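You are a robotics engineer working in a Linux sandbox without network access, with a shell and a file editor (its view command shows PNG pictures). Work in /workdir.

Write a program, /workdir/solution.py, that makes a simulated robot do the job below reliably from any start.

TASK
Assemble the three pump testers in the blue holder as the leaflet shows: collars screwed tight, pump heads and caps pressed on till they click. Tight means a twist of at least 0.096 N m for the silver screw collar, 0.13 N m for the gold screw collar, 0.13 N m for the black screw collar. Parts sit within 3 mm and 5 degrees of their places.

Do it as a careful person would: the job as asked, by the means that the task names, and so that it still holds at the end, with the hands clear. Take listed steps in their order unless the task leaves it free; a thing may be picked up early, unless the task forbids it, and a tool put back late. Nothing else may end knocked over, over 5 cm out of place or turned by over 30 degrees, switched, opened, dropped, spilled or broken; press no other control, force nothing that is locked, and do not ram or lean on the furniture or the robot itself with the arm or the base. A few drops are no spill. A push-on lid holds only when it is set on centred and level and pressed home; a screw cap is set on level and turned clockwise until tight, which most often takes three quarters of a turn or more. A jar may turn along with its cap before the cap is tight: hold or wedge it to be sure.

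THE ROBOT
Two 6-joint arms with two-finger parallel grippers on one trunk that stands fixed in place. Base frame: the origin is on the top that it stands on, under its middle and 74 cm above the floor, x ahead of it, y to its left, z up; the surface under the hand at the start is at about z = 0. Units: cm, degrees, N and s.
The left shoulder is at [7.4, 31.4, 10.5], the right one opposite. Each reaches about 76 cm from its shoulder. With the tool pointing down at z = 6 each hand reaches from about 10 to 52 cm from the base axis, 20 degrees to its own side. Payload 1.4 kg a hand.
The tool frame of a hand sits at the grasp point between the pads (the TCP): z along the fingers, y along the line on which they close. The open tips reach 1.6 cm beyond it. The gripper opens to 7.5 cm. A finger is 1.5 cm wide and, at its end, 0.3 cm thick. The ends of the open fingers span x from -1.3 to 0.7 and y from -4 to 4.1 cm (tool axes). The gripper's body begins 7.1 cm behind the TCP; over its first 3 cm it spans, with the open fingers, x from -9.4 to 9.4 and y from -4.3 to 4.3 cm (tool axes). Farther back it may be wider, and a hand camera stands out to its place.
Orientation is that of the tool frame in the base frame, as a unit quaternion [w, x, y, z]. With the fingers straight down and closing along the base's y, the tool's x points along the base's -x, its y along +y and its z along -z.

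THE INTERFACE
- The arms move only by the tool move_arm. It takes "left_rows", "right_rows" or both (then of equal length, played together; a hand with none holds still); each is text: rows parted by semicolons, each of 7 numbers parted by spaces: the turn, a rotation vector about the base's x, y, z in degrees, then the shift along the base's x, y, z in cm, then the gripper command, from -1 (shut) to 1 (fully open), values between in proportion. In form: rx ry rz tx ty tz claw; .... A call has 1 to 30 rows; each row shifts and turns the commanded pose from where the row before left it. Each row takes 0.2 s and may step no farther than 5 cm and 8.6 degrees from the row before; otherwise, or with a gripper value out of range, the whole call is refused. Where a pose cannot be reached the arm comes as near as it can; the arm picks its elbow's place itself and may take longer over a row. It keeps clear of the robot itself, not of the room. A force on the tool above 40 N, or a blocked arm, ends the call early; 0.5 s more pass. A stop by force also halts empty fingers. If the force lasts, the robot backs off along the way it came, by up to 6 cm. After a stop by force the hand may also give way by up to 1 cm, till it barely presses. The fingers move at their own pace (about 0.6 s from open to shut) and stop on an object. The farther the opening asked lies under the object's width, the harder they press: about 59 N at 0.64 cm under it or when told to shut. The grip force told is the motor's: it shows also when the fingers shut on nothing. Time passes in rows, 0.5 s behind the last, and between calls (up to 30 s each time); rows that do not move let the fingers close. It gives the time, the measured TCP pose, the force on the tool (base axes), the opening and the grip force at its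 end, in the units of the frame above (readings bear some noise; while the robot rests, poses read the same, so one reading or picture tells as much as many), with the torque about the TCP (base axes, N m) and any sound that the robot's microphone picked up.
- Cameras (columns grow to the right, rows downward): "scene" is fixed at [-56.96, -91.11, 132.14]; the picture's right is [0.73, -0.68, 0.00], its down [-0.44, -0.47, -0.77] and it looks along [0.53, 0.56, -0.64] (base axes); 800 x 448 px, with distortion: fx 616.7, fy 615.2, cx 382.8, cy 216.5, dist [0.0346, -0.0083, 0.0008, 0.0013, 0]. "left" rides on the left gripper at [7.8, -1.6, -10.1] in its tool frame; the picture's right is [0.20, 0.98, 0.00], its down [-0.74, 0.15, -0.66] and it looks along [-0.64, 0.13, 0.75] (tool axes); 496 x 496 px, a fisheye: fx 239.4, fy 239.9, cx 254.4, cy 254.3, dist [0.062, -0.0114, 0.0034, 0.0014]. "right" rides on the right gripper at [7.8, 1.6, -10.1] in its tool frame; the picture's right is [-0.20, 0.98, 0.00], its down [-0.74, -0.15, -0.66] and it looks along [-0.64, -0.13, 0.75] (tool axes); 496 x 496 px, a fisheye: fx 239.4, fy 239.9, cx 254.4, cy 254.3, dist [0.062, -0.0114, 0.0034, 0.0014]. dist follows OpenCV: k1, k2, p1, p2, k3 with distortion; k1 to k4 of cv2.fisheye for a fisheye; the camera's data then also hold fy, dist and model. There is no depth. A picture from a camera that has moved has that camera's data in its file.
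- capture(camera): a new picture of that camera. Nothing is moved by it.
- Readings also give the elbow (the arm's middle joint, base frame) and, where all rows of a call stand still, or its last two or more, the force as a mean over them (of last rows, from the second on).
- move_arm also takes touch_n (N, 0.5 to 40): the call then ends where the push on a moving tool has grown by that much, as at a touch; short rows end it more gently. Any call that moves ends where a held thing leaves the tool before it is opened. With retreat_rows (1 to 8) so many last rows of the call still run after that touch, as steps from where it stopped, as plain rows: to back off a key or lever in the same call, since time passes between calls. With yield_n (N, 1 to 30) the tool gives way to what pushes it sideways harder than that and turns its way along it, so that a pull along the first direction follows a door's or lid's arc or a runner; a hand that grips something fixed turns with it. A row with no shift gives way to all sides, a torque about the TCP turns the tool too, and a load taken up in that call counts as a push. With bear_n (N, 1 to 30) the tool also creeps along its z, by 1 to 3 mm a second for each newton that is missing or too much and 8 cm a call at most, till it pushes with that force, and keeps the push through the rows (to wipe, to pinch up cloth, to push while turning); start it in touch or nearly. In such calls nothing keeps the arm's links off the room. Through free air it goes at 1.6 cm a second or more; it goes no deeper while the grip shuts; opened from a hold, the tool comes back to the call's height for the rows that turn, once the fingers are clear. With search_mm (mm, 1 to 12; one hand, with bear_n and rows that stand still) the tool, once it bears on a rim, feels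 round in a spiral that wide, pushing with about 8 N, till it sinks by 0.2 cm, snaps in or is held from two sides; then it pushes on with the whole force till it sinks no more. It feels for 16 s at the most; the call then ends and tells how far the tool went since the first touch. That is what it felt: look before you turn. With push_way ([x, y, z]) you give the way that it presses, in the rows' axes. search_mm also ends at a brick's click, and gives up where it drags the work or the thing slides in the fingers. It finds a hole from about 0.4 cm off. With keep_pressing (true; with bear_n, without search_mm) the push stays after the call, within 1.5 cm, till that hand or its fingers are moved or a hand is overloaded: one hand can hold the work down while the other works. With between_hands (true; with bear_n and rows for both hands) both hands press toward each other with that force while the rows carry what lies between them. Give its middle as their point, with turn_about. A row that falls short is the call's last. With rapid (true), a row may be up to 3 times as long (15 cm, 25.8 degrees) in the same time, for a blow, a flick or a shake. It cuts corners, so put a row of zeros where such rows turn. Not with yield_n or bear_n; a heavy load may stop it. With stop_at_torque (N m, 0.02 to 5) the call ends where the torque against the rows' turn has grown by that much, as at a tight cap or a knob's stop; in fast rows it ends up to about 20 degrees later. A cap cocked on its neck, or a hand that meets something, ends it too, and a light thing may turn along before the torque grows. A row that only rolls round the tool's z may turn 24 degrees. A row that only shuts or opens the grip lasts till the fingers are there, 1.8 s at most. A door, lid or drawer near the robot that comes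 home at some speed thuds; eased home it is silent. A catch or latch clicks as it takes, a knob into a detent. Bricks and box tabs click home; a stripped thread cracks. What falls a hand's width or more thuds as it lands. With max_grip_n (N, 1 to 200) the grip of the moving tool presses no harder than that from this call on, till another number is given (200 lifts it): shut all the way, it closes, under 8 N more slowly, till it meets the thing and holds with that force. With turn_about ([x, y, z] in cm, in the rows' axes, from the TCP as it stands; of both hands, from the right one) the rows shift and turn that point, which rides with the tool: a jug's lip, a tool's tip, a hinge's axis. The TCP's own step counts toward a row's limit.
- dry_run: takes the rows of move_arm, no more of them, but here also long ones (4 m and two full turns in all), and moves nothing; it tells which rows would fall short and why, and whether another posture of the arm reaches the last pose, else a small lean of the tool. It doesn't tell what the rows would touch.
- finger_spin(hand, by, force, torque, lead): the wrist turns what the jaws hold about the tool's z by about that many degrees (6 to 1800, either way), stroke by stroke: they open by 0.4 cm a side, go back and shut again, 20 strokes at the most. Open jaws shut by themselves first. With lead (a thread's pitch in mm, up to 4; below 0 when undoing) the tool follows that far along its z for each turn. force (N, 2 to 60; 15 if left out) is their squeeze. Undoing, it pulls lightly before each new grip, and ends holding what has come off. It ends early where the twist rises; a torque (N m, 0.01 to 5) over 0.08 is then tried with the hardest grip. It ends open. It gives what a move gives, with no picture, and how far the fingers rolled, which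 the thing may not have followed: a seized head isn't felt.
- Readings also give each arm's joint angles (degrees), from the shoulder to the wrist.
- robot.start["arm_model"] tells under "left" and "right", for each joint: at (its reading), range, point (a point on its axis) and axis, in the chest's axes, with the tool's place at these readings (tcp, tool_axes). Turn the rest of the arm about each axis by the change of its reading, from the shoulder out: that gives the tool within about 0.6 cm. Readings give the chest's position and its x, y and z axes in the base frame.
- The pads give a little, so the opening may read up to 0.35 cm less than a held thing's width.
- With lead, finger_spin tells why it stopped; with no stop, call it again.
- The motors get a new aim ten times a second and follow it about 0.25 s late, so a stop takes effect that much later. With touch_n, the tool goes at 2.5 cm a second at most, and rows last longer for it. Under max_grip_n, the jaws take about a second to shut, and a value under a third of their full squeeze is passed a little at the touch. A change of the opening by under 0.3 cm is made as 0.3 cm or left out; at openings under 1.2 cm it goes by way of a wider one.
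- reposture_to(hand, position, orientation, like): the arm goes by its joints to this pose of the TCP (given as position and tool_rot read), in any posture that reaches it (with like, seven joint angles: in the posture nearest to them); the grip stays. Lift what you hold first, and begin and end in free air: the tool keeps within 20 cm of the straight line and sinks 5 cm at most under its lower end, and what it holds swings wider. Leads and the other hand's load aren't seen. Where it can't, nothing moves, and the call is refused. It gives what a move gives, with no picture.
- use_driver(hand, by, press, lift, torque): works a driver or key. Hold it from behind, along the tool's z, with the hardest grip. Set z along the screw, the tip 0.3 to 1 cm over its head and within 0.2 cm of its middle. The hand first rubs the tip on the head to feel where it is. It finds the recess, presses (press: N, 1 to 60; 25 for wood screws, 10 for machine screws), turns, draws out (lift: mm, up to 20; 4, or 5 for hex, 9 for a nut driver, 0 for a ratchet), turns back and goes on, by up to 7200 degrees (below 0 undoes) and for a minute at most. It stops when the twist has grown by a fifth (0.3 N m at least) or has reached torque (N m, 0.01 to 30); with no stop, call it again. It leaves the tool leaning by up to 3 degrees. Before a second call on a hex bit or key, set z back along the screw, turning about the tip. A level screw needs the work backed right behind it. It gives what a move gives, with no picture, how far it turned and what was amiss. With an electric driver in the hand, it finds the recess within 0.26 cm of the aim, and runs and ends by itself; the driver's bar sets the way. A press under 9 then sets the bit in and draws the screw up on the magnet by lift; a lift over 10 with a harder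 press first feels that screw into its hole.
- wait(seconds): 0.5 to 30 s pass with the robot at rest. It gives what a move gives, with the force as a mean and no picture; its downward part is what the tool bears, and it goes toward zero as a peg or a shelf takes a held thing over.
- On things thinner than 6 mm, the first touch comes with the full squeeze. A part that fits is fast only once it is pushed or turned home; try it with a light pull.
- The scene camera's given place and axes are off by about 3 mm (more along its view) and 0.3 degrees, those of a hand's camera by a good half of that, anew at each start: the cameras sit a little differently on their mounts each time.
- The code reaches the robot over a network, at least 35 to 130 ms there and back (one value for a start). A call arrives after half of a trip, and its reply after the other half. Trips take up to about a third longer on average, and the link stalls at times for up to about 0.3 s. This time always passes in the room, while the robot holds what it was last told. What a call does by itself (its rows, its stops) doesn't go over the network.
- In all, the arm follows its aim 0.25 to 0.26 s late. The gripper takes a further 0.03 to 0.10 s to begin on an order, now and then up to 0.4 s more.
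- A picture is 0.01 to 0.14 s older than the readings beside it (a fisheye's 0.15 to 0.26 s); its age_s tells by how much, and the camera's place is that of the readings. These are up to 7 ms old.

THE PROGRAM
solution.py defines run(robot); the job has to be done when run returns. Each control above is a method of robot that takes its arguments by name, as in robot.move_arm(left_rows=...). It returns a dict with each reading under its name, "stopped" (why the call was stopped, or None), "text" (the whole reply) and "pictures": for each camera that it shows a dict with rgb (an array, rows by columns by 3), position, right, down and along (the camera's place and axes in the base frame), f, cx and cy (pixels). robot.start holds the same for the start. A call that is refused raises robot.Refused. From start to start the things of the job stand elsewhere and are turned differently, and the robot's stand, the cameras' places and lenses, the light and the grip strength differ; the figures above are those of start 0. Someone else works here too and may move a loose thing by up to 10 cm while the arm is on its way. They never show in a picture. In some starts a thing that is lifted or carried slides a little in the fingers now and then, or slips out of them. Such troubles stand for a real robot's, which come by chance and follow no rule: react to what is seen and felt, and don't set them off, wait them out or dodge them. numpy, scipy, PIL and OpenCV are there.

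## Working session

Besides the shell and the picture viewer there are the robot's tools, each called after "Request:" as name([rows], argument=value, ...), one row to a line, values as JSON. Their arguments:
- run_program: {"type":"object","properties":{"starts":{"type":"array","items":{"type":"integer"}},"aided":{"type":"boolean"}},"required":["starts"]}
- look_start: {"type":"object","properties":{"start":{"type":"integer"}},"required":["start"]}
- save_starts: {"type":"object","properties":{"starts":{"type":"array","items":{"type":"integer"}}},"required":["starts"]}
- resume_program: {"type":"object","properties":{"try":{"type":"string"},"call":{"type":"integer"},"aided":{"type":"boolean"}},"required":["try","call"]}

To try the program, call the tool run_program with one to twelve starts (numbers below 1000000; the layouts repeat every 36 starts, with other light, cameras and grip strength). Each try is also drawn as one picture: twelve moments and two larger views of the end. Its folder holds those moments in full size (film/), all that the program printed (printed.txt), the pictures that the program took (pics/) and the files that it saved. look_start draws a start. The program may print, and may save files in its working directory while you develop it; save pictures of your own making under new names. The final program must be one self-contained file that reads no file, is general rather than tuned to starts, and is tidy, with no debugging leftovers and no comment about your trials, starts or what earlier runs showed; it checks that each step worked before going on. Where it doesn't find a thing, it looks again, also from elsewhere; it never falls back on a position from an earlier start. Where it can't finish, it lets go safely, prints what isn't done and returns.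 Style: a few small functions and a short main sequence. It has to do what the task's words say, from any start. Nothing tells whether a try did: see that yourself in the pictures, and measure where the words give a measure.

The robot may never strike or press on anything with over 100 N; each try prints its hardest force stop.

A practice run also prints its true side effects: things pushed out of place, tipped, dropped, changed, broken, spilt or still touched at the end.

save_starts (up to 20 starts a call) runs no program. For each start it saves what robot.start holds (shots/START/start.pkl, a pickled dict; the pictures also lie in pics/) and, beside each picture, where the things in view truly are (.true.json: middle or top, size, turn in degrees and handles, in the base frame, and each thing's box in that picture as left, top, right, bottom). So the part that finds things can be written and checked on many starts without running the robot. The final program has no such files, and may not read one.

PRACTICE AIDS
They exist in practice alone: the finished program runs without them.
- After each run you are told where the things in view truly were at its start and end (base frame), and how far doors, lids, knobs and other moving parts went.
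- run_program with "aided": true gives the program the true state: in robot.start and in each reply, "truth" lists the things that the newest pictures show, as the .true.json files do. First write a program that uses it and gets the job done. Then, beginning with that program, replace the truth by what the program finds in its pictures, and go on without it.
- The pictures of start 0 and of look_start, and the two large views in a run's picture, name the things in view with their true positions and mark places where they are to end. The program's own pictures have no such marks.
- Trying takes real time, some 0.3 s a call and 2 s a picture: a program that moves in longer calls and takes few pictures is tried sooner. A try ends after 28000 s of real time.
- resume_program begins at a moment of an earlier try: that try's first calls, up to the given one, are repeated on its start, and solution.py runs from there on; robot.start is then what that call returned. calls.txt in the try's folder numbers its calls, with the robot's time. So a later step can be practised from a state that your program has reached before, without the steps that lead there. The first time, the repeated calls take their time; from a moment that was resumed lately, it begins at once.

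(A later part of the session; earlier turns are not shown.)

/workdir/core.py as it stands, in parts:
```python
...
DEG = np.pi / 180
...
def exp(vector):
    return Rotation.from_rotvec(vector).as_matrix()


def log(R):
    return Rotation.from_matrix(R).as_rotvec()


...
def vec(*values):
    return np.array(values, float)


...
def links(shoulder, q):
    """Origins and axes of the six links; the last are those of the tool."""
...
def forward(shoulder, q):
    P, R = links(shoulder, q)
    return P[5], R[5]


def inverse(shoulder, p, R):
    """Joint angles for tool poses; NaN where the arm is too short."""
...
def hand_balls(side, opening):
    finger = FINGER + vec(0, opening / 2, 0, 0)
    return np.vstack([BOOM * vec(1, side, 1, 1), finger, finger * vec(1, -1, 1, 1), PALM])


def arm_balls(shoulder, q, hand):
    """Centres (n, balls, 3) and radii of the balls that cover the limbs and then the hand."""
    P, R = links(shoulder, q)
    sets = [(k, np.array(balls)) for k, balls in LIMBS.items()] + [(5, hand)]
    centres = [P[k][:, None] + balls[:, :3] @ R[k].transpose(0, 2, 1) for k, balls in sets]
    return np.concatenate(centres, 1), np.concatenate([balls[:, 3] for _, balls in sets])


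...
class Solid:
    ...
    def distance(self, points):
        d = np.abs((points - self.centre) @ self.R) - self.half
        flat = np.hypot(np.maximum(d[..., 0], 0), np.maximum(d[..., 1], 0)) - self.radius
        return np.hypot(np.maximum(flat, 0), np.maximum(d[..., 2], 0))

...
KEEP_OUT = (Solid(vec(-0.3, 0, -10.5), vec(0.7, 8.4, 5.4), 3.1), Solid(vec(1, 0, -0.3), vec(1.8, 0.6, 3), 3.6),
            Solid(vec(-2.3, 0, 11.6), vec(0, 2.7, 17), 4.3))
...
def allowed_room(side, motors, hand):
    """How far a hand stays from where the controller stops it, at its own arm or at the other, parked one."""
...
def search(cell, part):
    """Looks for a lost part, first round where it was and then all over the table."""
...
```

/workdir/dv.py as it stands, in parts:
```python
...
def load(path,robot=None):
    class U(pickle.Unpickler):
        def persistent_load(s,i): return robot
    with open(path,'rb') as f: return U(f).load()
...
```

```bash
cd /workdir; for r in 62 37; do grep -E "INSERTED" runs/030_start$r/trace.txt | cut -c1-130; done; for r in 62 37; do echo; sed -n '/PICK serum cap/,$p' runs/030_start$r/trace.txt | tac | sed '/PICK serum cap/q' | tac | grep -v -E "settle|look|stops so far" | head -64| cut -c1-170; done
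```

```text
[137 267]   INSERTED serum bottle left e -0.27 at [-0.23  0.08 -0.32] hops 1 TRUE [ 0.08 -0.1   0.  ] tilt 2
[179 337]   INSERTED foundation bottle left e -0.25 at [-0.25  0.05 -0.23] hops 0 TRUE [ 0.2 -0.1  0.1] tilt 4
[219 404]   INSERTED cleanser bottle left e -0.01 at [-0.06 -0.   -0.04] hops 0 TRUE [0.12 0.   0.  ] tilt 1
[262 475]   INSERTED serum pump left e 0.00 at [-0.05 -0.04  0.02] hops 0 TRUE [-0.23  0.09 -0.05] tilt 1
[308 552]   INSERTED foundation pump left e 0.00 at [-0.03 -0.    0.02] hops 0 TRUE [-0.11  0.09 -0.05] tilt 2
[350 622]   INSERTED cleanser pump left e 0.00 at [-0.09  0.02  0.01] hops 0 TRUE [ 0.   -0.02 -0.05] tilt 1
[394 696]   INSERTED foundation collar left e -0.38 at [-0.31  0.16  0.29] hops 1 TRUE [0.08 0.06 0.6 ] tilt 1
[506 884]   INSERTED cleanser collar left e -0.46 at [-0.21  0.23  0.2 ] hops 3 TRUE [ 0.22 -0.12  0.6 ] tilt 1
[622 1084]   INSERTED serum collar left e -0.44 at [-0.31  0.01  0.2 ] hops 2 TRUE [0.05 0.06 0.6 ] tilt 1
[715 1233]   INSERTED foundation head left e -0.25 at [-0.04  0.27 -0.1 ] hops 0 TRUE [0.  0.  0.1] tilt 2
[754 1294]   INSERTED cleanser head left e -0.32 at [-0.21  0.12 -0.12] hops 0 TRUE [ 0.01 -0.02  0.1 ] tilt 2
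[839 1451]   INSERTED serum head left e -0.96 at [-0.08 -0.32 -0.56] hops 8 TRUE [ 0.4  -0.02  0.2 ] tilt 3
[890 1539]   INSERTED cleanser cap left e 0.05 at [-0.12  0.05  0.14] hops 0 TRUE [ 0.03 -0.12  0.2 ] tilt 3
[971 1721]   INSERTED foundation cap right e 0.05 at [ 0.06 -0.05  0.24] hops 3 TRUE [ 0.35 -0.07  0.3 ] tilt 3
[1036 1855]   INSERTED serum cap left e 0.02 at [-0.23  0.05  0.18] hops 0 TRUE [-0.02  0.02  0.2 ] tilt 2
[133 261]   INSERTED foundation bottle left e -0.35 at [-0.35  0.24 -0.35] hops 1 TRUE [ 0.1 -0.1  0.1] tilt 1
[173 327]   INSERTED cleanser bottle left e -0.04 at [-0.12  0.11  0.04] hops 0 TRUE [-0.   -0.08  0.  ] tilt 1
[233 457]   INSERTED serum bottle left e 0.03 at [-0.18  0.02  0.05] hops 0 TRUE [ 0.02 -0.    0.  ] tilt 1
[275 523]   INSERTED serum pump left e 0.00 at [-0.12  0.02  0.09] hops 0 TRUE [-0.13 -0.01 -0.05] tilt 1
[318 594]   INSERTED foundation pump left e 0.00 at [-0.03  0.13  0.11] hops 0 TRUE [-0.15  0.17 -0.05] tilt 1
[359 660]   INSERTED cleanser pump left e 0.00 at [-0.1   0.1  -0.09] hops 0 TRUE [-0.    0.02 -0.05] tilt 1
[403 732]   INSERTED cleanser collar left e -0.40 at [-0.32  0.04  0.27] hops 1 TRUE [0.08 0.02 0.6 ] tilt 1
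[511 909]   INSERTED serum collar left e 0.11 at [0.19 0.1  0.78] hops 2 TRUE [ 0.01 -0.01  0.6 ] tilt 0
[644 1141]   INSERTED foundation collar left e -0.23 at [-0.25 -0.08  0.45] hops 1 TRUE [0.   0.14 0.6 ] tilt 1
[748 1321]   INSERTED serum head left e 0.24 at [0.07 0.05 0.41] hops 2 TRUE [0.05 0.12 0.1 ] tilt 1
[793 1390]   INSERTED foundation head left e -0.21 at [-0.22  0.03 -0.04] hops 0 TRUE [ 0.  -0.   0.1] tilt 2
[846 1465]   INSERTED cleanser head left e -0.21 at [-0.21 -0.05 -0.03] hops 0 TRUE [-0.02 -0.    0.1 ] tilt 1
[897 1552]   INSERTED cleanser cap right e -0.11 at [-0.35 -0.02  0.05] hops 0 TRUE [ 0.   -0.02  0.1 ] tilt 1
[951 1648]   INSERTED foundation cap left e -0.10 at [-0.35  0.07  0.08] hops 1 TRUE [ 0.14 -0.02  0.2 ] tilt 1
[1024 1802]   INSERTED serum cap left e -0.11 at [-0.56  0.12  0.09] hops 1 TRUE [-0.12 -0.04  0.3 ] tilt 3

[1000 1788] PICK serum cap left at [21.34 47.46  1.45] grasp 0 pitch 55 spin 0 score 0.95  T-B [-0.   -0.16  0.05] tilt 90/90
[1001 1794]    travel left [20.43 48.79  6.18] miss [ 0.05 -0.   -0.07] q [ 78.69  19.09 109.31  72.22 115.01 -42.6 ]
[1003 1795]   fit locate serum cap score 0.57 paint 0.64 moved [ 0.12 -0.25  0.  ] rot [-0.  -0.  -0.7] T-B [-0.13  0.09  0.05] (along -0.15 across 0.05) tilt 90/90
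[1003 1795]   orient serum cap 4.7
[1006 1804]    grip pick (0, 15) w 2.77 f 12.9
[1008 1805]   fit measure_hold serum cap score 0.56 paint 0.63 moved [ 0.06 -0.03 -0.  ] rot [0. 0. 0.] T-B [-0.12  0.17 -0.05] (along -0.20 across 0.00) tilt 90/90
[1008 1805]   HOLD serum cap held [ 2.99 -0.03  2.91] T-B [-0.1   0.14 -0.05] (along -0.18 across 0.00) tilt 90/90
[1009 1807]    line shift [20.52 48.48  6.12] f 0 miss [-0.   -0.02  0.26] rot [ 0.5   0.09 -0.1 ] F [ 0.4  3.1 -0.7] w 2.77 
[1010 1812]    travel left [30.3  27.03 17.82] miss [-0.02 -0.1  -0.16] q [ 15.99 -37.49 127.98  45.07 132.21  34.3 ]
[1012 1814]   fit check_hold serum cap score 0.52 paint 0.53 moved [ 0.05 -0.03 -0.05] rot [-1.83 -2.44  0.05] T-B [-0.4   0.11  0.09] (along 0.38 across -0.15) tilt 1/3
[1012 1814]   fit check_hold serum cap score 0.50 paint 0.53 moved [ 0.05 -0.04 -0.05] rot [-1.93 -2.57  0.05] T-B [-0.39  0.12  0.09] (along 0.39 across -0.14) tilt 1/3
[1013 1815]    grip insert (0, 36) w 2.75 f 31.5
[1016 1819]   as_seen gauge shift [ 0.06  0.03 -0.11] edges 78 
[1020 1828]    lower gauge -> 4.32 at [-0.35  0.32  4.32] F [0.9 0.4 1.7] TRUE [-0.05  1.35  4.3 ] tilt 2
[1021 1829]    line gauge [30.96 27.99 16.83] f 0 miss [-0.13  0.05  0.04] rot [-0.02 -0.06 -0.1 ] F [-0.8 -3.1 -0.2] w 2.75 
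[1021 1829]   GAUGE serum cap e 0.02 TRUE [0.13 1.03 4.9 ] tilt 1
[1026 1840]    lower peck -> 3.08 at [0.04 0.06 3.08] F [-1.3 -1.5 -1.1] TRUE [ 0.34 -0.01  3.1 ] tilt 1
[1026 1840]   PECK serum cap gate 4.30 -> -1.22 True at [0.04 0.06] TRUE [ 0.34 -0.01  3.1 ] tilt 1
[1028 1841]   fit check_hold serum cap score 0.44 paint 0.46 moved [ 0.04 -0.   -0.06] rot [-0.93 -1.24  0.  ] T-B [-0.29  0.05  0.17] (along 0.27 across -0.13) tilt 1/2
[1028 1841]   fit check_hold serum cap score 0.42 paint 0.46 moved [-0.01  0.01 -0.02] rot [ 0.45  0.6  -0.  ] T-B [-0.25  0.04  0.13] (along 0.22 across -0.11) tilt 1/1
[1033 1852]    lower peck -> 0.26 at [-0.09 -0.02  0.26] F [-0.2 -0.4 -0.8] TRUE [ 0.2  -0.03  0.3 ] tilt 1
[1033 1852]   PECK serum cap gate 1.40 -> -1.14 True at [-0.09 -0.02] TRUE [ 0.2  -0.03  0.3 ] tilt 1
[1035 1853]   fit check_hold serum cap score 0.44 paint 0.46 moved [ 0.05 -0.01 -0.06] rot [-1.47 -1.92 -0.  ] T-B [-0.25  0.12  0.19] (along 0.27 across -0.05) tilt 1/3
[1035 1853]   fit check_hold serum cap score 0.45 paint 0.47 moved [-0.02  0.02 -0.05] rot [0.87 1.14 0.  ] T-B [-0.18  0.09  0.18] (along 0.20 across -0.04) tilt 1/1
[1036 1855]    lower insert -> 0.16 at [-0.23  0.05  0.16] F [0.6 1.  2. ] TRUE [-0.02  0.02  0.2 ] tilt 2
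[1036 1855]   INSERTED serum cap left e 0.02 at [-0.23  0.05  0.18] hops 0 TRUE [-0.02  0.02  0.2 ] tilt 2
[1037 1856]    push press f 6 at [30.31 27.24 11.85] miss [-0.07 -0.18  0.22] rot [-0.39  0.41 -0.28] F [-0.2 -0.1  4.1] w 2.75 
[1038 1858]    push press f 9 at [30.17 27.25 11.64] miss [ 0.12 -0.2   0.22] rot [-0.57 -0.28 -0.31] F [1.3 0.2 7.4] w 2.75 
[1039 1859]    push press f 12 at [30.1  27.4  11.41] miss [ 0.22 -0.36  0.25] rot [-0.71 -0.7  -0.61] F [ 1.5 -0.4 12.1] w 2.75 
[1040 1860]   !! left hand out of reach, approached as far as the arm can: row 1 (row 1: the arm would meet the robot's body; short by 0.6 cm and 1.0 degrees) | stopped: 
[1040 1860]    push press f 15 at [30.05 27.37 11.39] miss [ 0.27 -0.33  0.03] rot [-0.72 -0.73 -0.54] F [ 2.   0.2 12.7] w 2.75 
[1040 1860] Trying again: the serum cap does not click.
[1041 1860]    push back_off f 0 at [30.14 27.28 11.36] miss [-0.13  0.1   0.02] rot [ 0.21  0.56 -0.2 ] F [-1.1  1.1 15.1] w 2.75 
[1042 1861]   !! left hand out of reach, approached as far as the arm can: row 2 (row 2: the arm would meet the robot's body; short by 1.0 cm and 2.0 degrees) | stopped: 
[1042 1861]    line shift [30.14 27.28 17.86] f 0 miss [ 0.09 -0.06  6.46] rot [-0.07 -0.1  -0.07] F [ 1.8 -0.1  9.4] w 2.75 
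[1044 1863]   fit check_hold serum cap score 0.51 paint 0.47 moved [-0.01  0.   -0.02] rot [0.21 0.28 0.  ] T-B [ 0.07 -0.33  0.74] (along -0.26 across -0.22) tilt 2/1
[1044 1863]   fit check_hold serum cap score 0.51 paint 0.47 moved [-0.    0.   -0.02] rot [0.11 0.15 0.  ] T-B [ 0.07 -0.33  0.74] (along -0.25 across -0.22) tilt 2/1
[1045 1865]   !! left hand out of reach, approached as far as the arm can: row 1 (row 1: the arm would meet the robot's body; short by 2.3 cm and 7.0 degrees) | stopped: 
[1045 1865] Trying again: the left arm was stopped on its way: None.
[1046 1866]    push back_off f 0 at [30.07 27.28 11.41] miss [-0.05  0.03 -0.01] rot [-0.06  0.07 -0.03] F [ 1.2  0.2 11.1] w 2.75 
[1047 1866]   !! left hand out of reach, approached as far as the arm can: row 1 (row 1: the arm would meet the robot's body; short by 0.5 cm and 1.0 degrees) | stopped: 
[1047 1866]    line shift [30.07 27.28 17.91] f 0 miss [0.02 0.01 6.47] rot [ 0.05  0.13 -0.01] F [ 2.1  1.6 11.9] w 2.75 
[1049 1868]   fit check_hold serum cap score 0.52 paint 0.47 moved [-0.01 -0.01 -0.01] rot [0.03 0.04 0.  ] T-B [ 0.09 -0.25  0.7 ] (along -0.22 across -0.15) tilt 2/1
[1049 1868]   fit check_hold serum cap score 0.51 paint 0.47 moved [ 0.    0.   -0.01] rot [0. 0. 0.] T-B [ 0.08 -0.26  0.7 ] (along -0.22 across -0.16) tilt 2/1
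[1050 1871]   !! stopped in row 6 (left hand): the held thing left the tool; the commanded pose is now the measured one | stopped: stopped in row 6 (left hand): the held 
[1050 1871] Trying again: the serum cap slipped out of the fingers.
[1051 1872]    push back_off f 0 at [24.01 42.17  4.54] miss [-0.05  0.05  0.15] rot [-0.04 -0.07 -0.03] F [-0.5  1.1  1.3] w 0.0 
[1052 1873]    grip back_off (3.2,) w 3.2 f 0.0
[1053 1875]    line shift [23.99 42.17  9.04] f 0 miss [-0.    0.01  0.67] rot [-0.34  0.02  0.08] F [ 0.1 -2.2 -2.4] w 3.2 
[1053 1875] SEARCH serum cap
[1054 1878]    travel left [25.43 37.91 15.1 ] miss [-0.07  0.06  0.45] q [ 18.11 -11.7  108.61  75.02  94.29  37.6 ]
[1057 1881]    travel left [17.98 42.89 18.36] miss [-0.21 -0.54  0.23] q [ 52.48 -22.88 107.84  81.32 105.92  56.7 ]
[1060 1884]    travel left [25.07 33.04 22.01] miss [0.01 0.12 0.72] q [  8.71 -24.53 102.16  77.59  86.49 -15.6 ]
[1063 1892]    travel left [24.92 52.64 15.67] miss [-0.11 -0.21  0.33] q [ 57.5   11.8   83.83  80.02  91.3  -39.5 ]
[1066 1896]    travel left [36.84 36.89 22.56] miss [0.09 0.09 1.06] q [ 13.29   4.63  77.2   77.78  85.3  -23.6 ]
[1069 1899]    travel left [25.42 47.63 20.15] miss [-0.4  -0.64  0.59] q [ 45.71   0.54  85.85  80.52  86.59 -26.7 ]
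[1072 1903]    travel left [21.   30.62 14.42] miss [-0.64  0.21  0.19] q [  2.22 -28.81 119.89  81.2   76.68 -80.6 ]
[1075 1908]    travel left [34.02 51.71 16.33] miss [0.32 0.39 0.36] q [ 42.47  13.42  79.4   77.58 112.21  72.6 ]
[1078 1914]    travel left [28.64 44.22 17.38] miss [-0.49 -0.36  0.45] q [ 39.01  -0.73  93.27  80.    85.1  -72.5 ]
[1081 1920]    travel left [26.72 52.02 15.95] miss [ 0.13 -0.03  0.53] q [ 52.37  -0.88  97.21  66.2  108.92  48.9 ]
[1084 1925]    travel left [18.72 21.74 15.76] miss [-0.64  0.31  0.18] q [-29.11 -27.01 116.01  81.12  82.51 -64.3 ]
[1087 1934]    travel left [40.07 13.1  17.75] miss [ 0.43 -0.2   0.26] q [-25.79  17.04  71.32  74.4  103.    40.9 ]
[1090 1939]    travel left [10.42 11.54 21.01] miss [0.21 0.26 0.36] q [-83.37 -34.11 111.28  67.    84.08 -14.59]
[1093 1943]    travel left [33.13  3.68 17.14] miss [0.39 0.25 0.2 ] q [-46.58  10.67  81.87  61.49  82.79 -23.9 ]

[980 1717] PICK serum cap left at [19.2  38.32  1.45] grasp 0 pitch 55 spin 0 score 0.95  T-B [-1.04 -0.41  0.05] tilt 90/90
[981 1723]    travel left [18.18 39.57  6.18] miss [ 0.58  0.02 -0.24] q [ 79.79  -1.92 137.2   69.14 119.52 -44.  ]
[983 1724]   fit locate serum cap score 0.51 paint 0.64 moved [-0.86  0.19  0.  ] rot [ 0.  -0.   0.7] T-B [-0.18 -0.59  0.05] (along 0.35 across 0.52) tilt 90/90
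[983 1724]   orient serum cap 3.7
[989 1740]    grip pick (0, 15) w 2.77 f 10.4
[991 1741]   fit measure_hold serum cap score 0.48 paint 0.61 moved [-0.19  0.08 -0.  ] rot [0. 0. 0.] T-B [-0.15 -0.92 -0.04] (along 0.61 across 0.70) tilt 90/90
[991 1741]   HOLD serum cap held [3.08 0.09 2.96] T-B [-0.2  -0.85 -0.04] (along 0.52 across 0.70) tilt 90/90
[992 1743]    line shift [17.23 39.94  6.12] f 0 miss [0.04 0.11 0.25] rot [-0.55  0.32  0.01] F [-0.1 -2.3 -1.9] w 2.77 
[993 1749]    travel left [30.15 26.76 17.92] miss [-0.26  0.46 -0.83] q [  7.37 -38.51 129.47  40.18 120.42  21.8 ]
[995 1750]   fit check_hold serum cap score 0.54 paint 0.54 moved [ 0.05 -0.01  0.08] rot [-1.06 -1.93  0.01] T-B [-0.66  0.17  0.09] (along 0.66 across -0.17) tilt 1/2
[995 1750]   fit check_hold serum cap score 0.52 paint 0.54 moved [ 0.03 -0.02  0.08] rot [-0.83 -1.51  0.01] T-B [-0.64  0.18  0.09] (along 0.65 across -0.15) tilt 1/1
[996 1752]    grip insert (0, 36) w 2.77 f 30.0
[1000 1758]   as_seen gauge shift [-0.11  0.07 -0.06] edges 68 
[1005 1769]    lower gauge -> 4.19 at [-0.36  0.15  4.19] F [ 0.4 -1.   0.8] TRUE [0.13 1.02 4.4 ] tilt 3
[1006 1770]    line gauge [30.84 27.75 16.85] f 0 miss [-0.13 -0.08 -0.12] rot [-0.18  0.19 -0.13] F [ 2.3 -1.4  0.9] w 2.77 
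[1006 1770]   GAUGE serum cap e -0.11 TRUE [0.31 1.12 5.1 ] tilt 2
[1010 1779]    lower peck -> 3.32 at [-0.1  -0.25  3.32] F [-0.6  0.6  0.1] TRUE [ 0.4  -0.35  3.4 ] tilt 2
[1010 1779]   PECK serum cap gate 4.30 -> -0.98 True at [-0.1  -0.25] TRUE [ 0.4  -0.35  3.4 ] tilt 2
[1012 1780]   fit check_hold serum cap score 0.41 paint 0.47 moved [ 0.06 -0.01  0.1 ] rot [-1.45 -2.44 -0.  ] T-B [-0.66  0.18  0.15] (along 0.66 across -0.18) tilt 2/3
[1012 1780]   fit check_hold serum cap score 0.38 paint 0.47 moved [ 0.03 -0.02  0.09] rot [-0.91 -1.53 -0.  ] T-B [-0.63  0.18  0.16] (along 0.63 across -0.16) tilt 2/2
[1016 1789]    lower peck -> 1.33 at [-0.18 -0.03  1.33] F [-0.9 -0.7  0.6] TRUE [ 0.27 -0.15  1.4 ] tilt 2
[1016 1789]   PECK serum cap gate 1.40 -> -0.07 False at [-0.18 -0.03] TRUE [ 0.27 -0.15  1.4 ] tilt 2
[1017 1790]    line feel_in [30.28 26.78 14.  ] f 0 miss [0.1  0.12 0.18] rot [ 0.11 -0.29  0.16] F [ 1.7 -1.2  1. ] w 2.77 
[1021 1799]    lower peck -> 0.31 at [-0.07 -0.11  0.31] F [-0.7  0.3 -0.5] TRUE [ 0.14 -0.2   0.3 ] tilt 2
[1021 1799]   PECK serum cap gate 1.40 -> -1.09 True at [-0.33 -0.1 ] TRUE [ 0.14 -0.2   0.3 ] tilt 2
[1023 1800]   fit check_hold serum cap score 0.46 paint 0.44 moved [ 0.04 -0.06  0.11] rot [-1.55 -2.63 -0.01] T-B [-0.62  0.22  0.05] (along 0.64 across -0.12) tilt 2/3
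[1023 1800]   fit check_hold serum cap score 0.48 paint 0.44 moved [ 0.09 -0.05  0.14] rot [-2.41 -4.09 -0.02] T-B [-0.66  0.21  0.03] (along 0.68 across -0.15) tilt 2/5
[1024 1802]    lower insert -> 0.20 at [-0.3   0.12  0.2 ] F [ 0.2 -0.2  1.4] TRUE [-0.12 -0.04  0.3 ] tilt 3
[1024 1802]   INSERTED serum cap left e -0.11 at [-0.56  0.12  0.09] hops 1 TRUE [-0.12 -0.04  0.3 ] tilt 3
[1025 1804]    push press f 6 at [30.5  26.59 11.98] miss [-0.02  0.03  0.16] rot [-0.41  0.38  0.11] F [0.1 0.7 5.2] w 2.77 
[1026 1805]    push press f 9 at [30.44 26.63 11.68] miss [ 0.09 -0.01  0.3 ] rot [-0.31 -0.37 -0.16] F [0.7 1.1 7.1] w 2.77 
[1027 1806]   !! left hand out of reach, approached as far as the arm can: row 2 (row 2: the arm would meet the robot's body; short by 0.5 cm and 1.0 degrees) | stopped: 
[1027 1806]    push press f 12 at [30.38 26.65 11.64] miss [ 0.15 -0.03  0.05] rot [-0.3  -0.34 -0.23] F [ 1.4  0.6 10.3] w 2.77 
[1027 1806] Trying again: the serum cap does not click.
[1028 1807]    push back_off f 0 at [30.34 26.96 11.66] miss [ 0.01 -0.28 -0.02] rot [0.4  0.35 0.74] F [ 1.5 -2.8  8.3] w 2.77 
[1029 1809]    line shift [30.34 26.96 18.16] f 0 miss [ 1.71 -0.57  3.1 ] rot [-0.28 -6.02  0.19] F [ 6.9 -4.8 -1.4] w 2.73 
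[1031 1810]   fit check_hold serum cap score 0.39 paint 0.35 moved [ 0.05 -0.04  0.12] rot [-1.55 -2.62  0.15] T-B [-0.21 -0.    0.16] (along 0.18 across -0.11) tilt 6/4
[1031 1810]   fit check_hold serum cap score 0.58 paint 0.34 moved [ 0.14 -0.08  0.16] rot [-3.84 -6.47  0.38] T-B [-0.29  0.04  0.12] (along 0.27 across -0.12) tilt 6/4
[1031 1810]   SLID
[1032 1813]   !! stopped in row 7 (left hand): the force on the tool passed its limit at 44 N (the readings are from after the stop); the commanded pose is now the measur
[1032 1813] Trying again: the serum cap slipped out of the fingers.
[1033 1814]    push back_off f 0 at [28.15 31.74 12.09] miss [-0.07 -1.66  0.84] rot [-4.1  -0.71 -2.39] F [-0.9 -0.8  0.9] w 0.0 
[1034 1816]    grip back_off (3.2,) w 3.2 f 0.0
[1035 1818]    line shift [28.18 31.79 16.59] f 0 miss [-0.43 -1.54  0.18] rot [-3.16  1.83 -1.28] F [ 0.5 -2.3 -2.2] w 3.2 
[1035 1818] SEARCH serum cap
[1036 1822]    travel left [32.5  23.46 18.11] miss [ 0.02 -1.12  0.79] q [-11.59   0.97  91.59  81.31  76.09 -62.4 ]
[1039 1826]    travel left [23.21 28.17 19.46] miss [-0.51 -0.88  0.5 ] q [ -2.8  -16.91 103.59  82.7   91.6    3.4 ]
[1042 1829]    travel left [32.26 36.07 17.82] miss [ 0.17 -1.03  0.5 ] q [13.53  1.7  90.98 79.38 98.68 44.21]
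[1045 1833]    travel left [23.82 28.61 15.41] miss [ 0.09 -0.93  0.53] q [ -6.58 -27.29 120.04  69.72  75.89 -35.5 ]
[1048 1838]    travel left [35.27 23.46 14.17] miss [-0.24 -1.53  0.77] q [ -1.84 -20.12 126.47  33.28 110.12  22.9 ]
[1051 1841]    travel left [35.36 25.66 22.79] miss [-0.3  -1.59  0.83] q [-4.8  -0.52 83.6  74.32 90.4  -1.3 ]
[1054 1844]    travel left [26.62  7.93 22.07] miss [-0.83 -1.29  1.26] q [-44.69  -3.32  89.41  70.23  83.5  -14.3 ]
[1057 1848]    travel left [37.57  9.42 17.71] miss [-0.4  -1.59  0.8 ] q [-33.89  15.36  76.9   71.23  70.29 -46.59]
[1059 1849]   orient serum cap 0.7
[1059 1849] FOUND serum cap [56.75 17.51  1.45] T-B [-12.59  34.5    0.25] tilt 90/90
[1059 1849] Trying again: no way to take hold of the serum cap.
[1060 1871]    push back_off f 0 at [38.72 12.55 16.34] miss [-0.61 -1.56  0.63] rot [-1.06 -3.84  0.53] F [-4.3  2.8 -2.5] w 3.2 
[1061 1872]    line shift [38.72 12.55 20.84] f 0 miss [-0.46 -1.65  0.87] rot [-0.39 -3.75  0.93] F [-3.9  1.7 -2.7] w 3.2 
[1061 1872] Trying again: no way to take hold of the serum cap.
[1062 1888]   !! left hand out of reach, approached as far as the arm can: row 2 (row 2: joint 4 at its end (1 is at the shoulder); short by 0.5 cm and 2.0 degrees) | sto
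[1062 1888]    push back_off f 0 at [39.46 14.65 19.83] miss [-0.21 -0.46  0.16] rot [-0.07 -0.56  0.25] F [-2.1  0.5 -1.1] w 3.2 
[1062 1888] Trying again: no way to take hold of the serum cap.
[1063 1904]    push back_off f 0 at [39.82 15.67 19.51] miss [-0.34 -1.    0.33] rot [ 0.95 -1.64 -0.06] F [ 1.2 -2.   3.1] w 3.2 
[1063 1904] Trying again: no way to take hold of the serum cap.
```

```bash
cd /workdir; for r in 023_start19 030_start62 030_start37; do grep -B1 -h -E "push press.*(snap|click)" runs/$r/trace.txt | grep push | cut -c1-190; done; cat > n5.py <<'E'
import pickle,numpy as np,re,glob,sys
from core import *
np.set_printoptions(precision=1,suppress=True,linewidth=200)
def mot(r,name):
    q=np.delete(r[name+'_joint angles'],2)*DEG
    return q*vec(-1,1,1,1,-1,-1)+vec(0,0,0,0,np.pi,0) if name=='left' else q
for f,n0,n1 in (('030_start62',1036,1047),('030_start37',1024,1029)):
  L=pickle.load(open(f'runs/{f}/log.pkl','rb'))
  # integrate commanded pose from the start
  import fake
  p=R=None; sh=vec(6,30,10.5)
  for e in L:
    r=e['r']
    if p is None: p,R=forward(sh,mot(r,'left')); first=True
    if e['name']=='move_arm' and 'left_rows' in e['args']:
        rows=np.array([[float(x) for x in row.split()] for row in e['args']['left_rows'].split(';')])
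        m=re.search(r'row (\d+): the arm',r['text'])
        for k,row in enumerate(rows):
            if first: break
            p=p+row[3:6]; R=exp(row[:3]*DEG)@R
            if m and k+1==int(m.group(1)): break
        if first: p,R=forward(sh,mot(r,'left'))
        first=False
        if n0<=e['n']<=n1:
            q=inverse(sh,p,R); hand=hand_balls(1,2.8); c,rad=arm_balls(np.zeros(3),q[None],hand); c=c[0]
            P,Rl=links(np.zeros(3),q); local=c,c@Rl[0],(c-P[1])@Rl[1]
            ds=[(s.distance(x)-rad)[8:] for s,x in zip(KEEP_OUT,local)]
            print(e['n'],bool(m),'cmd',p,q/DEG,'meas',mot(r,'left')/DEG,[(round(float(d.min()),1),int(d.argmin())+8) for d in ds],'hand %.1f'%allowed_room(1,q[None],hand)[0],'lowest %.1f'%(c[:,2]+10.5-rad)[8:].min())
E
python3 n5.py
```

```text
[758 1309]    push press f 18 at [30.82 21.81 12.33] miss [0.12 0.05 0.13] rot [ 0.07 -0.65 -0.12] F [ 2.1 -0.1 17.6] w 1.41 snap
[792 1361]    push press f 21 at [30.69 13.27 13.09] miss [ 0.16 -0.12  0.12] rot [-0.34 -0.96  0.02] F [ 0.3  0.3 19.4] w 1.52 snap
[834 1427]    push press f 24 at [30.74  4.9  14.14] miss [ 0.22 -0.27  0.37] rot [-1.05 -1.04  0.16] F [ 1.5 -0.9 24.6] w 1.65 snap
[878 1504]    push press f 15 at [30.06  4.54 13.45] miss [0.17 0.04 0.2 ] rot [ 0.68 -0.48 -0.68] F [ 0.4 -0.4 14.3] w 3.34 snap
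[916 1569]    push press f 15 at [30.23 20.83 11.61] miss [-0.    0.62  0.16] rot [ 1.61 -0.61  0.36] F [ 1.1  1.1 14.3] w 2.79 snap
[954 1629]    push press f 18 at [29.87 13.14 11.72] miss [ 0.51 -0.01  0.43] rot [-0.59 -1.54  0.65] F [ 1.6 -1.1 17.8] w 3.06 snap
[720 1238]    push press f 18 at [30.7  18.59 13.24] miss [ 0.05 -0.14  0.11] rot [-0.26 -0.11  0.04] F [-0.7 -1.1 14.1] w 1.52 snap
[762 1301]    push press f 27 at [30.52 10.16 14.25] miss [ 0.17 -0.14  0.31] rot [-0.57 -0.3   0.32] F [ 2.2 -2.1 25.4] w 1.68 snap
[848 1460]    push press f 30 at [30.71 27.32 11.61] miss [ 0.14 -0.44  0.18] rot [-1.46 -0.52 -0.07] F [ 3.8  0.9 30.2] w 1.35 snap
[896 1547]    push press f 21 at [30.08 10.62 13.45] miss [ 0.64 -0.27  0.19] rot [-0.58 -1.62 -0.47] F [ 2.2  0.6 25.2] w 3.4 snap
[975 1726]    push press f 15 at [29.87 17.62 12.49] miss [-0.1   0.11  0.22] rot [ 0.57 -0.3   0.06] F [ 0.7  1.9 16.1] w 3.05 snap
[757 1328]    push press f 30 at [30.57 27.18 12.15] miss [0.12 0.03 0.11] rot [-0.04 -0.74  0.09] F [-2.5 -0.6 27.8] w 1.36 snap
[799 1396]    push press f 21 at [30.67 18.04 13.14] miss [-0.1  -0.2   0.11] rot [-0.34 -0.06  0.07] F [-0.4  0.1 19.2] w 1.52 snap
[851 1470]    push press f 18 at [30.73  9.55 14.55] miss [-0.22 -0.07  0.11] rot [-0.24  0.28 -0.15] F [ 1.7 -0.3 18.1] w 1.68 snap
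[903 1561]    push press f 21 at [30.66  9.01 14.53] miss [ 0.05 -0.38 -0.71] rot [-1.04  0.19 -0.47] F [1.1 1.1 4.7] w 3.43 snap
[954 1652]    push press f 12 at [30.55 18.5  12.21] miss [ 0.15 -0.04  0.35] rot [-0.33 -1.18 -0.43] F [-0.8 -0.9 10.4] w 3.04 snap
1036 False cmd [31.  26.4 14.2] [ 13.  -39.  141.3  31.4 131.1  32.8] meas [ 15.9 -40.6 143.5  30.8 132.7  34.6] [(8.1, 15), (3.9, 15), (4.7, 15)] hand 3.9 lowest 9.6
1037 False cmd [29.2 26.5 12. ] [ 13.  -38.2 141.9  37.  128.9  32.5] meas [ 16.2 -40.5 143.5  31.3 132.2  35. ] [(6.2, 15), (1.8, 15), (2.8, 15)] hand 1.8 lowest 9.3
1038 False cmd [28.2 26.6 10.6] [ 12.9 -37.9 143.3  38.8 127.8  32.3] meas [ 16.  -40.3 143.5  31.8 131.8  35.1] [(5.0, 15), (0.7, 15), (1.5, 15)] hand 0.7 lowest 8.7
1039 False cmd [27.1 26.6  9.3] [ 12.9 -37.6 144.7  40.6 126.7  32.1] meas [ 16.3 -40.1 143.7  31.9 131.6  35.3] [(4.0, 15), (-0.4, 15), (0.4, 15)] hand -0.4 lowest 7.6
1040 True cmd [26.5 26.6  8.6] [ 12.9 -37.4 145.4  41.6 126.1  32.1] meas [ 16.2 -40.2 143.8  32.  131.6  35.3] [(3.5, 15), (-0.9, 15), (-0.2, 15)] hand -0.9 lowest 6.9
1041 False cmd [26.5 26.5  8.3] [ 12.6 -37.5 146.2  40.3 125.8  31.4] meas [ 16.  -40.7 144.4  30.9 131.6  34.6] [(3.2, 15), (-1.0, 15), (-0.4, 15)] hand -1.0 lowest 6.5
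1042 True cmd [26.5 26.5 10.1] [ 12.1 -37.1 141.6  45.  125.   30.3] meas [ 16.2 -40.8 144.3  31.4 131.6  34.8] [(5.0, 15), (-1.1, 15), (0.8, 15)] hand -1.1 lowest 8.3
1045 True cmd [25.4 24.4  9.4] [  5.6 -37.6 142.8  45.6 124.5  31.7] meas [ 16.1 -40.9 144.2  31.5 131.6  35. ] [(4.6, 15), (-1.3, 15), (0.2, 15)] hand -1.3 lowest 7.6
1046 False cmd [25.5 24.3  9. ] [  5.3 -37.6 143.6  44.4 124.2  31. ] meas [ 15.9 -40.9 144.3  31.3 131.4  34.8] [(4.3, 15), (-1.4, 15), (-0.1, 15)] hand -1.4 lowest 7.3
1047 True cmd [25.5 24.3  9.6] [  5.5 -38.6 143.   45.3 124.7  31.9] meas [ 16.  -41.1 144.4  31.3 131.5  34.8] [(4.6, 15), (-1.3, 15), (0.2, 15)] hand -1.3 lowest 7.9
1024 False cmd [31.5 27.3 11.9] [ 12.2 -38.4 145.4  25.6 125.7  27. ] meas [  9.3 -40.  145.7  25.1 123.3  24.5] [(6.8, 15), (3.3, 15), (3.4, 15)] hand 3.3 lowest 8.0
1025 False cmd [29.4 27.3  9.6] [ 12.2 -37.4 146.   31.7 123.8  27.1] meas [  9.1 -40.2 145.7  25.9 122.7  24.4] [(4.7, 15), (1.0, 15), (1.3, 15)] hand 1.0 lowest 7.7
1026 False cmd [28.3 27.3  8.2] [ 12.2 -36.9 147.3  33.8 122.9  27.1] meas [  9.1 -39.8 145.8  26.  122.5  24.2] [(3.5, 15), (-0.1, 15), (0.1, 15)] hand -0.1 lowest 6.6
1027 True cmd [27.4 27.3  7.2] [ 12.2 -36.6 148.3  35.  122.3  27.1] meas [  9.2 -40.  146.   26.  122.5  24.2] [(2.8, 15), (-0.9, 15), (-0.7, 15)] hand -0.9 lowest 5.5
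1028 False cmd [27.6 27.9  7.4] [ 14.7 -35.8 147.8  35.4 124.2  30. ] meas [ 11.1 -39.7 146.   26.4 124.8  25.9] [(2.8, 15), (-0.3, 15), (-0.3, 15)] hand -0.3 lowest 5.7
1029 False cmd [27.6 28.2 13.9] [ 16.6 -35.5 132.9  50.9 126.   32.3] meas [ 12.8 -36.6 133.4  43.1 125.   28.7] [(8.4, 15), (0.9, 15), (3.7, 15)] hand 0.9 lowest 12.2
```

```bash
cd /workdir; cat > n6.py <<'E'
import re,sys,numpy as np
np.set_printoptions(precision=2,suppress=True,linewidth=200)
D={}
for run in sys.argv[1:]:
    e=0
    for l in open(f'runs/{run}/trace.txt'):
        if 'PICK' in l: e=0; g=None
        m=re.search(r'lower gauge -> \S+ .*TRUE \[(.*?)\]',l)
        if m: g=float(m[1].split()[2])
        m=re.search(r'GAUGE \w+ (\w+) e (\S+)',l)
        if m: e=float(m[2])
        m=re.search(r'PECK \w+ (\w+) gate (\S+) -> (\S+) (\w+) at \[(.*?)\] TRUE \[(.*?)\]',l)
        if m and m[4]=='True': last=(m[1],e,*(np.array(m[5].split(),float)-np.array(m[6].split(),float)[:2]),*np.array(m[5].split(),float),g or 0)
        m=re.search(r'INSERTED.*hops (\d+)',l)
        if m: D.setdefault(last[0],[]).append(last[1:]+(int(m[1]),))
for k,v in D.items():
    v=np.array(v); print(k,len(v),'e %.2f+-%.2f'%(v[:,0].mean(),v[:,0].std()),'across %.2f+-%.2f'%(v[:,2].mean(),v[:,2].std()),'true ledge %.2f+-%.2f'%(v[:,5].mean(),v[:,5].std()),'hops',v[:,6].astype(int))
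    if v[:,0].std()>0:
        c=np.polyfit(v[:,0],v[:,1],1); print('   along = %.2f e + %.2f  resid %.2f (raw %.2f+-%.2f)'%(*c,(v[:,1]-np.polyval(c,v[:,0])).std(),v[:,1].mean(),v[:,1].std()))
    else: print('   along %.2f+-%.2f'%(v[:,1].mean(),v[:,1].std()))
E
python3 n6.py 030_start62 030_start37; grep -B8 -A4 "^\[903 1561\].*push" runs/030_start37/trace.txt | cut -c1-200; grep -B12 "held up" runs/030_start62/trace.txt | cut -c1-220
```

```text
bottle 6 e -0.15+-0.15 across 0.12+-0.09 true ledge 2.65+-0.05 hops [1 0 0 1 0 0]
   along = 1.17 e + -0.16  resid 0.08 (raw -0.33+-0.19)
pump 6 e 0.00+-0.00 across 0.03+-0.08 true ledge 0.00+-0.00 hops [0 0 0 0 0 0]
   along 0.04+-0.07
collar 6 e -0.30+-0.20 across 0.06+-0.14 true ledge 3.92+-0.04 hops [1 3 2 1 2 1]
   along = 0.93 e + 0.01  resid 0.05 (raw -0.27+-0.19)
head 6 e -0.28+-0.35 across -0.01+-0.21 true ledge 0.77+-0.07 hops [0 0 8 2 0 0]
   along = 0.43 e + -0.07  resid 0.06 (raw -0.19+-0.16)
cap 6 e -0.03+-0.07 across 0.02+-0.07 true ledge 4.33+-0.05 hops [0 3 0 0 1 1]
   along = 1.17 e + -0.28  resid 0.12 (raw -0.32+-0.15)
[897 1552]    lower insert -> 0.16 at [-0.35 -0.02  0.16] F [-1.1 -2.1  1. ] TRUE [ 0.   -0.02  0.1 ] tilt 1
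[897 1552]   INSERTED cleanser cap right e -0.11 at [-0.35 -0.02  0.05] hops 0 TRUE [ 0.   -0.02  0.1 ] tilt 1
[898 1554]    push press f 6 at [30.69  8.67 14.53] miss [0.02 0.03 0.15] rot [-0.13  0.09 -0.04] F [-0.3  0.8  4.3] w 3.43 
[899 1555]    push press f 9 at [30.67  8.64 14.41] miss [0.05 0.08 0.12] rot [ 0.03 -0.04 -0.03] F [0.4 1.4 8.8] w 3.43 
[900 1556]    push press f 12 at [30.48  8.68 14.2 ] miss [0.28 0.05 0.21] rot [ 0.27 -0.49 -0.16] F [-0.8  0.4  9.8] w 3.43 
[901 1558]    push press f 15 at [30.48  8.66 14.13] miss [0.28 0.07 0.07] rot [ 0.26 -0.58 -0.18] F [ 1.3  1.2 16.1] w 3.43 
[902 1559]    push press f 18 at [30.34  8.55 13.83] miss [0.46 0.2  0.31] rot [ 0.56 -1.03 -0.21] F [ 0.9  0.1 17.4] w 3.43 
[903 1561]   !! heard: snap|stopped in row 3 (right hand): the arm was blocked; the commanded pose is now the measured one | stopped: stopped in row 3 (right hand): the arm was blocked; the commanded 
[903 1561]    push press f 21 at [30.66  9.01 14.53] miss [ 0.05 -0.38 -0.71] rot [-1.04  0.19 -0.47] F [1.1 1.1 4.7] w 3.43 snap
[904 1562]    push release f 0 at [30.71  8.96 14.54] miss [-0.05  0.05 -0.01] rot [0.03 0.05 0.02] F [-1.9 -1.2  0.2] w 3.43 
[905 1563]    grip release (4.63,) w 4.6 f 0.1
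[906 1564]    line shift [30.61  8.76 18.13] f 0 miss [0.26 0.54 1.56] rot [ 2.04 -1.91  0.27] F [-2.9 -1.4 -2.8] w 4.6 
[908 1565] look confirm right
[564 978]    grip release (4.1,) w 4.1 f 0.1
[565 980]    line shift [31.47 10.15 16.04] f 0 miss [-0.09 -0.02 -0.08] rot [1.14 0.62 0.03] F [-0.8  0.7 -1.8] w 4.1 
[567 981] look confirm left
[567 981]   as_seen confirm shift [-0.    0.06  0.37] edges 55 
[567 981]   fit confirm cleanser collar score 0.49 paint 0.32 moved [-0.12  0.1  -0.6 ] rot [0. 0. 0.] T-B [ 0.06 -0.05  0.22] (along 0.01 across 0.08) tilt 0/0
[567 981] DONE cleanser collar hops 3 time 186 T-B [-0.02 -0.    0.  ] tilt 0/0
[567 981] PICK serum collar left at [ 34.   -15.65   0.9 ] grasp 0 pitch 25 spin 262 score 0.87  T-B [-0.06  0.05  0.  ] tilt 0/0
[568 986]    travel left [ 34.05 -15.27   6.37] miss [-0.04  0.28 -0.82] q [-56.53  49.59  44.59  59.7  107.21  36.  ]
[570 987] look approach left
[570 987]   fit locate serum collar score 0.56 paint 0.55 moved [0.   0.03 0.  ] rot [0. 0. 0.] T-B [-0.06  0.02  0.  ] (along 0.01 across -0.06) tilt 0/0
[571 990]    settle approach [ 34.05 -15.24   6.37] miss [ 0.11  0.14 -0.36] rot [ 0.78  0.67 -0.27] lines 1 bias [ 0.23  0.96 -0.77  0.24  0.29  0.39]
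[574 998]    settle approach [ 34.05 -15.24   2.37] miss [ 0.23 -0.38  0.53] rot [-0.81 -0.52 -0.08] lines 3 bias [ 0.12  1.68 -2.27  1.14  0.34  0.24]
[574 998] Trying again: the fingers are held up on their way to the serum collar.
```

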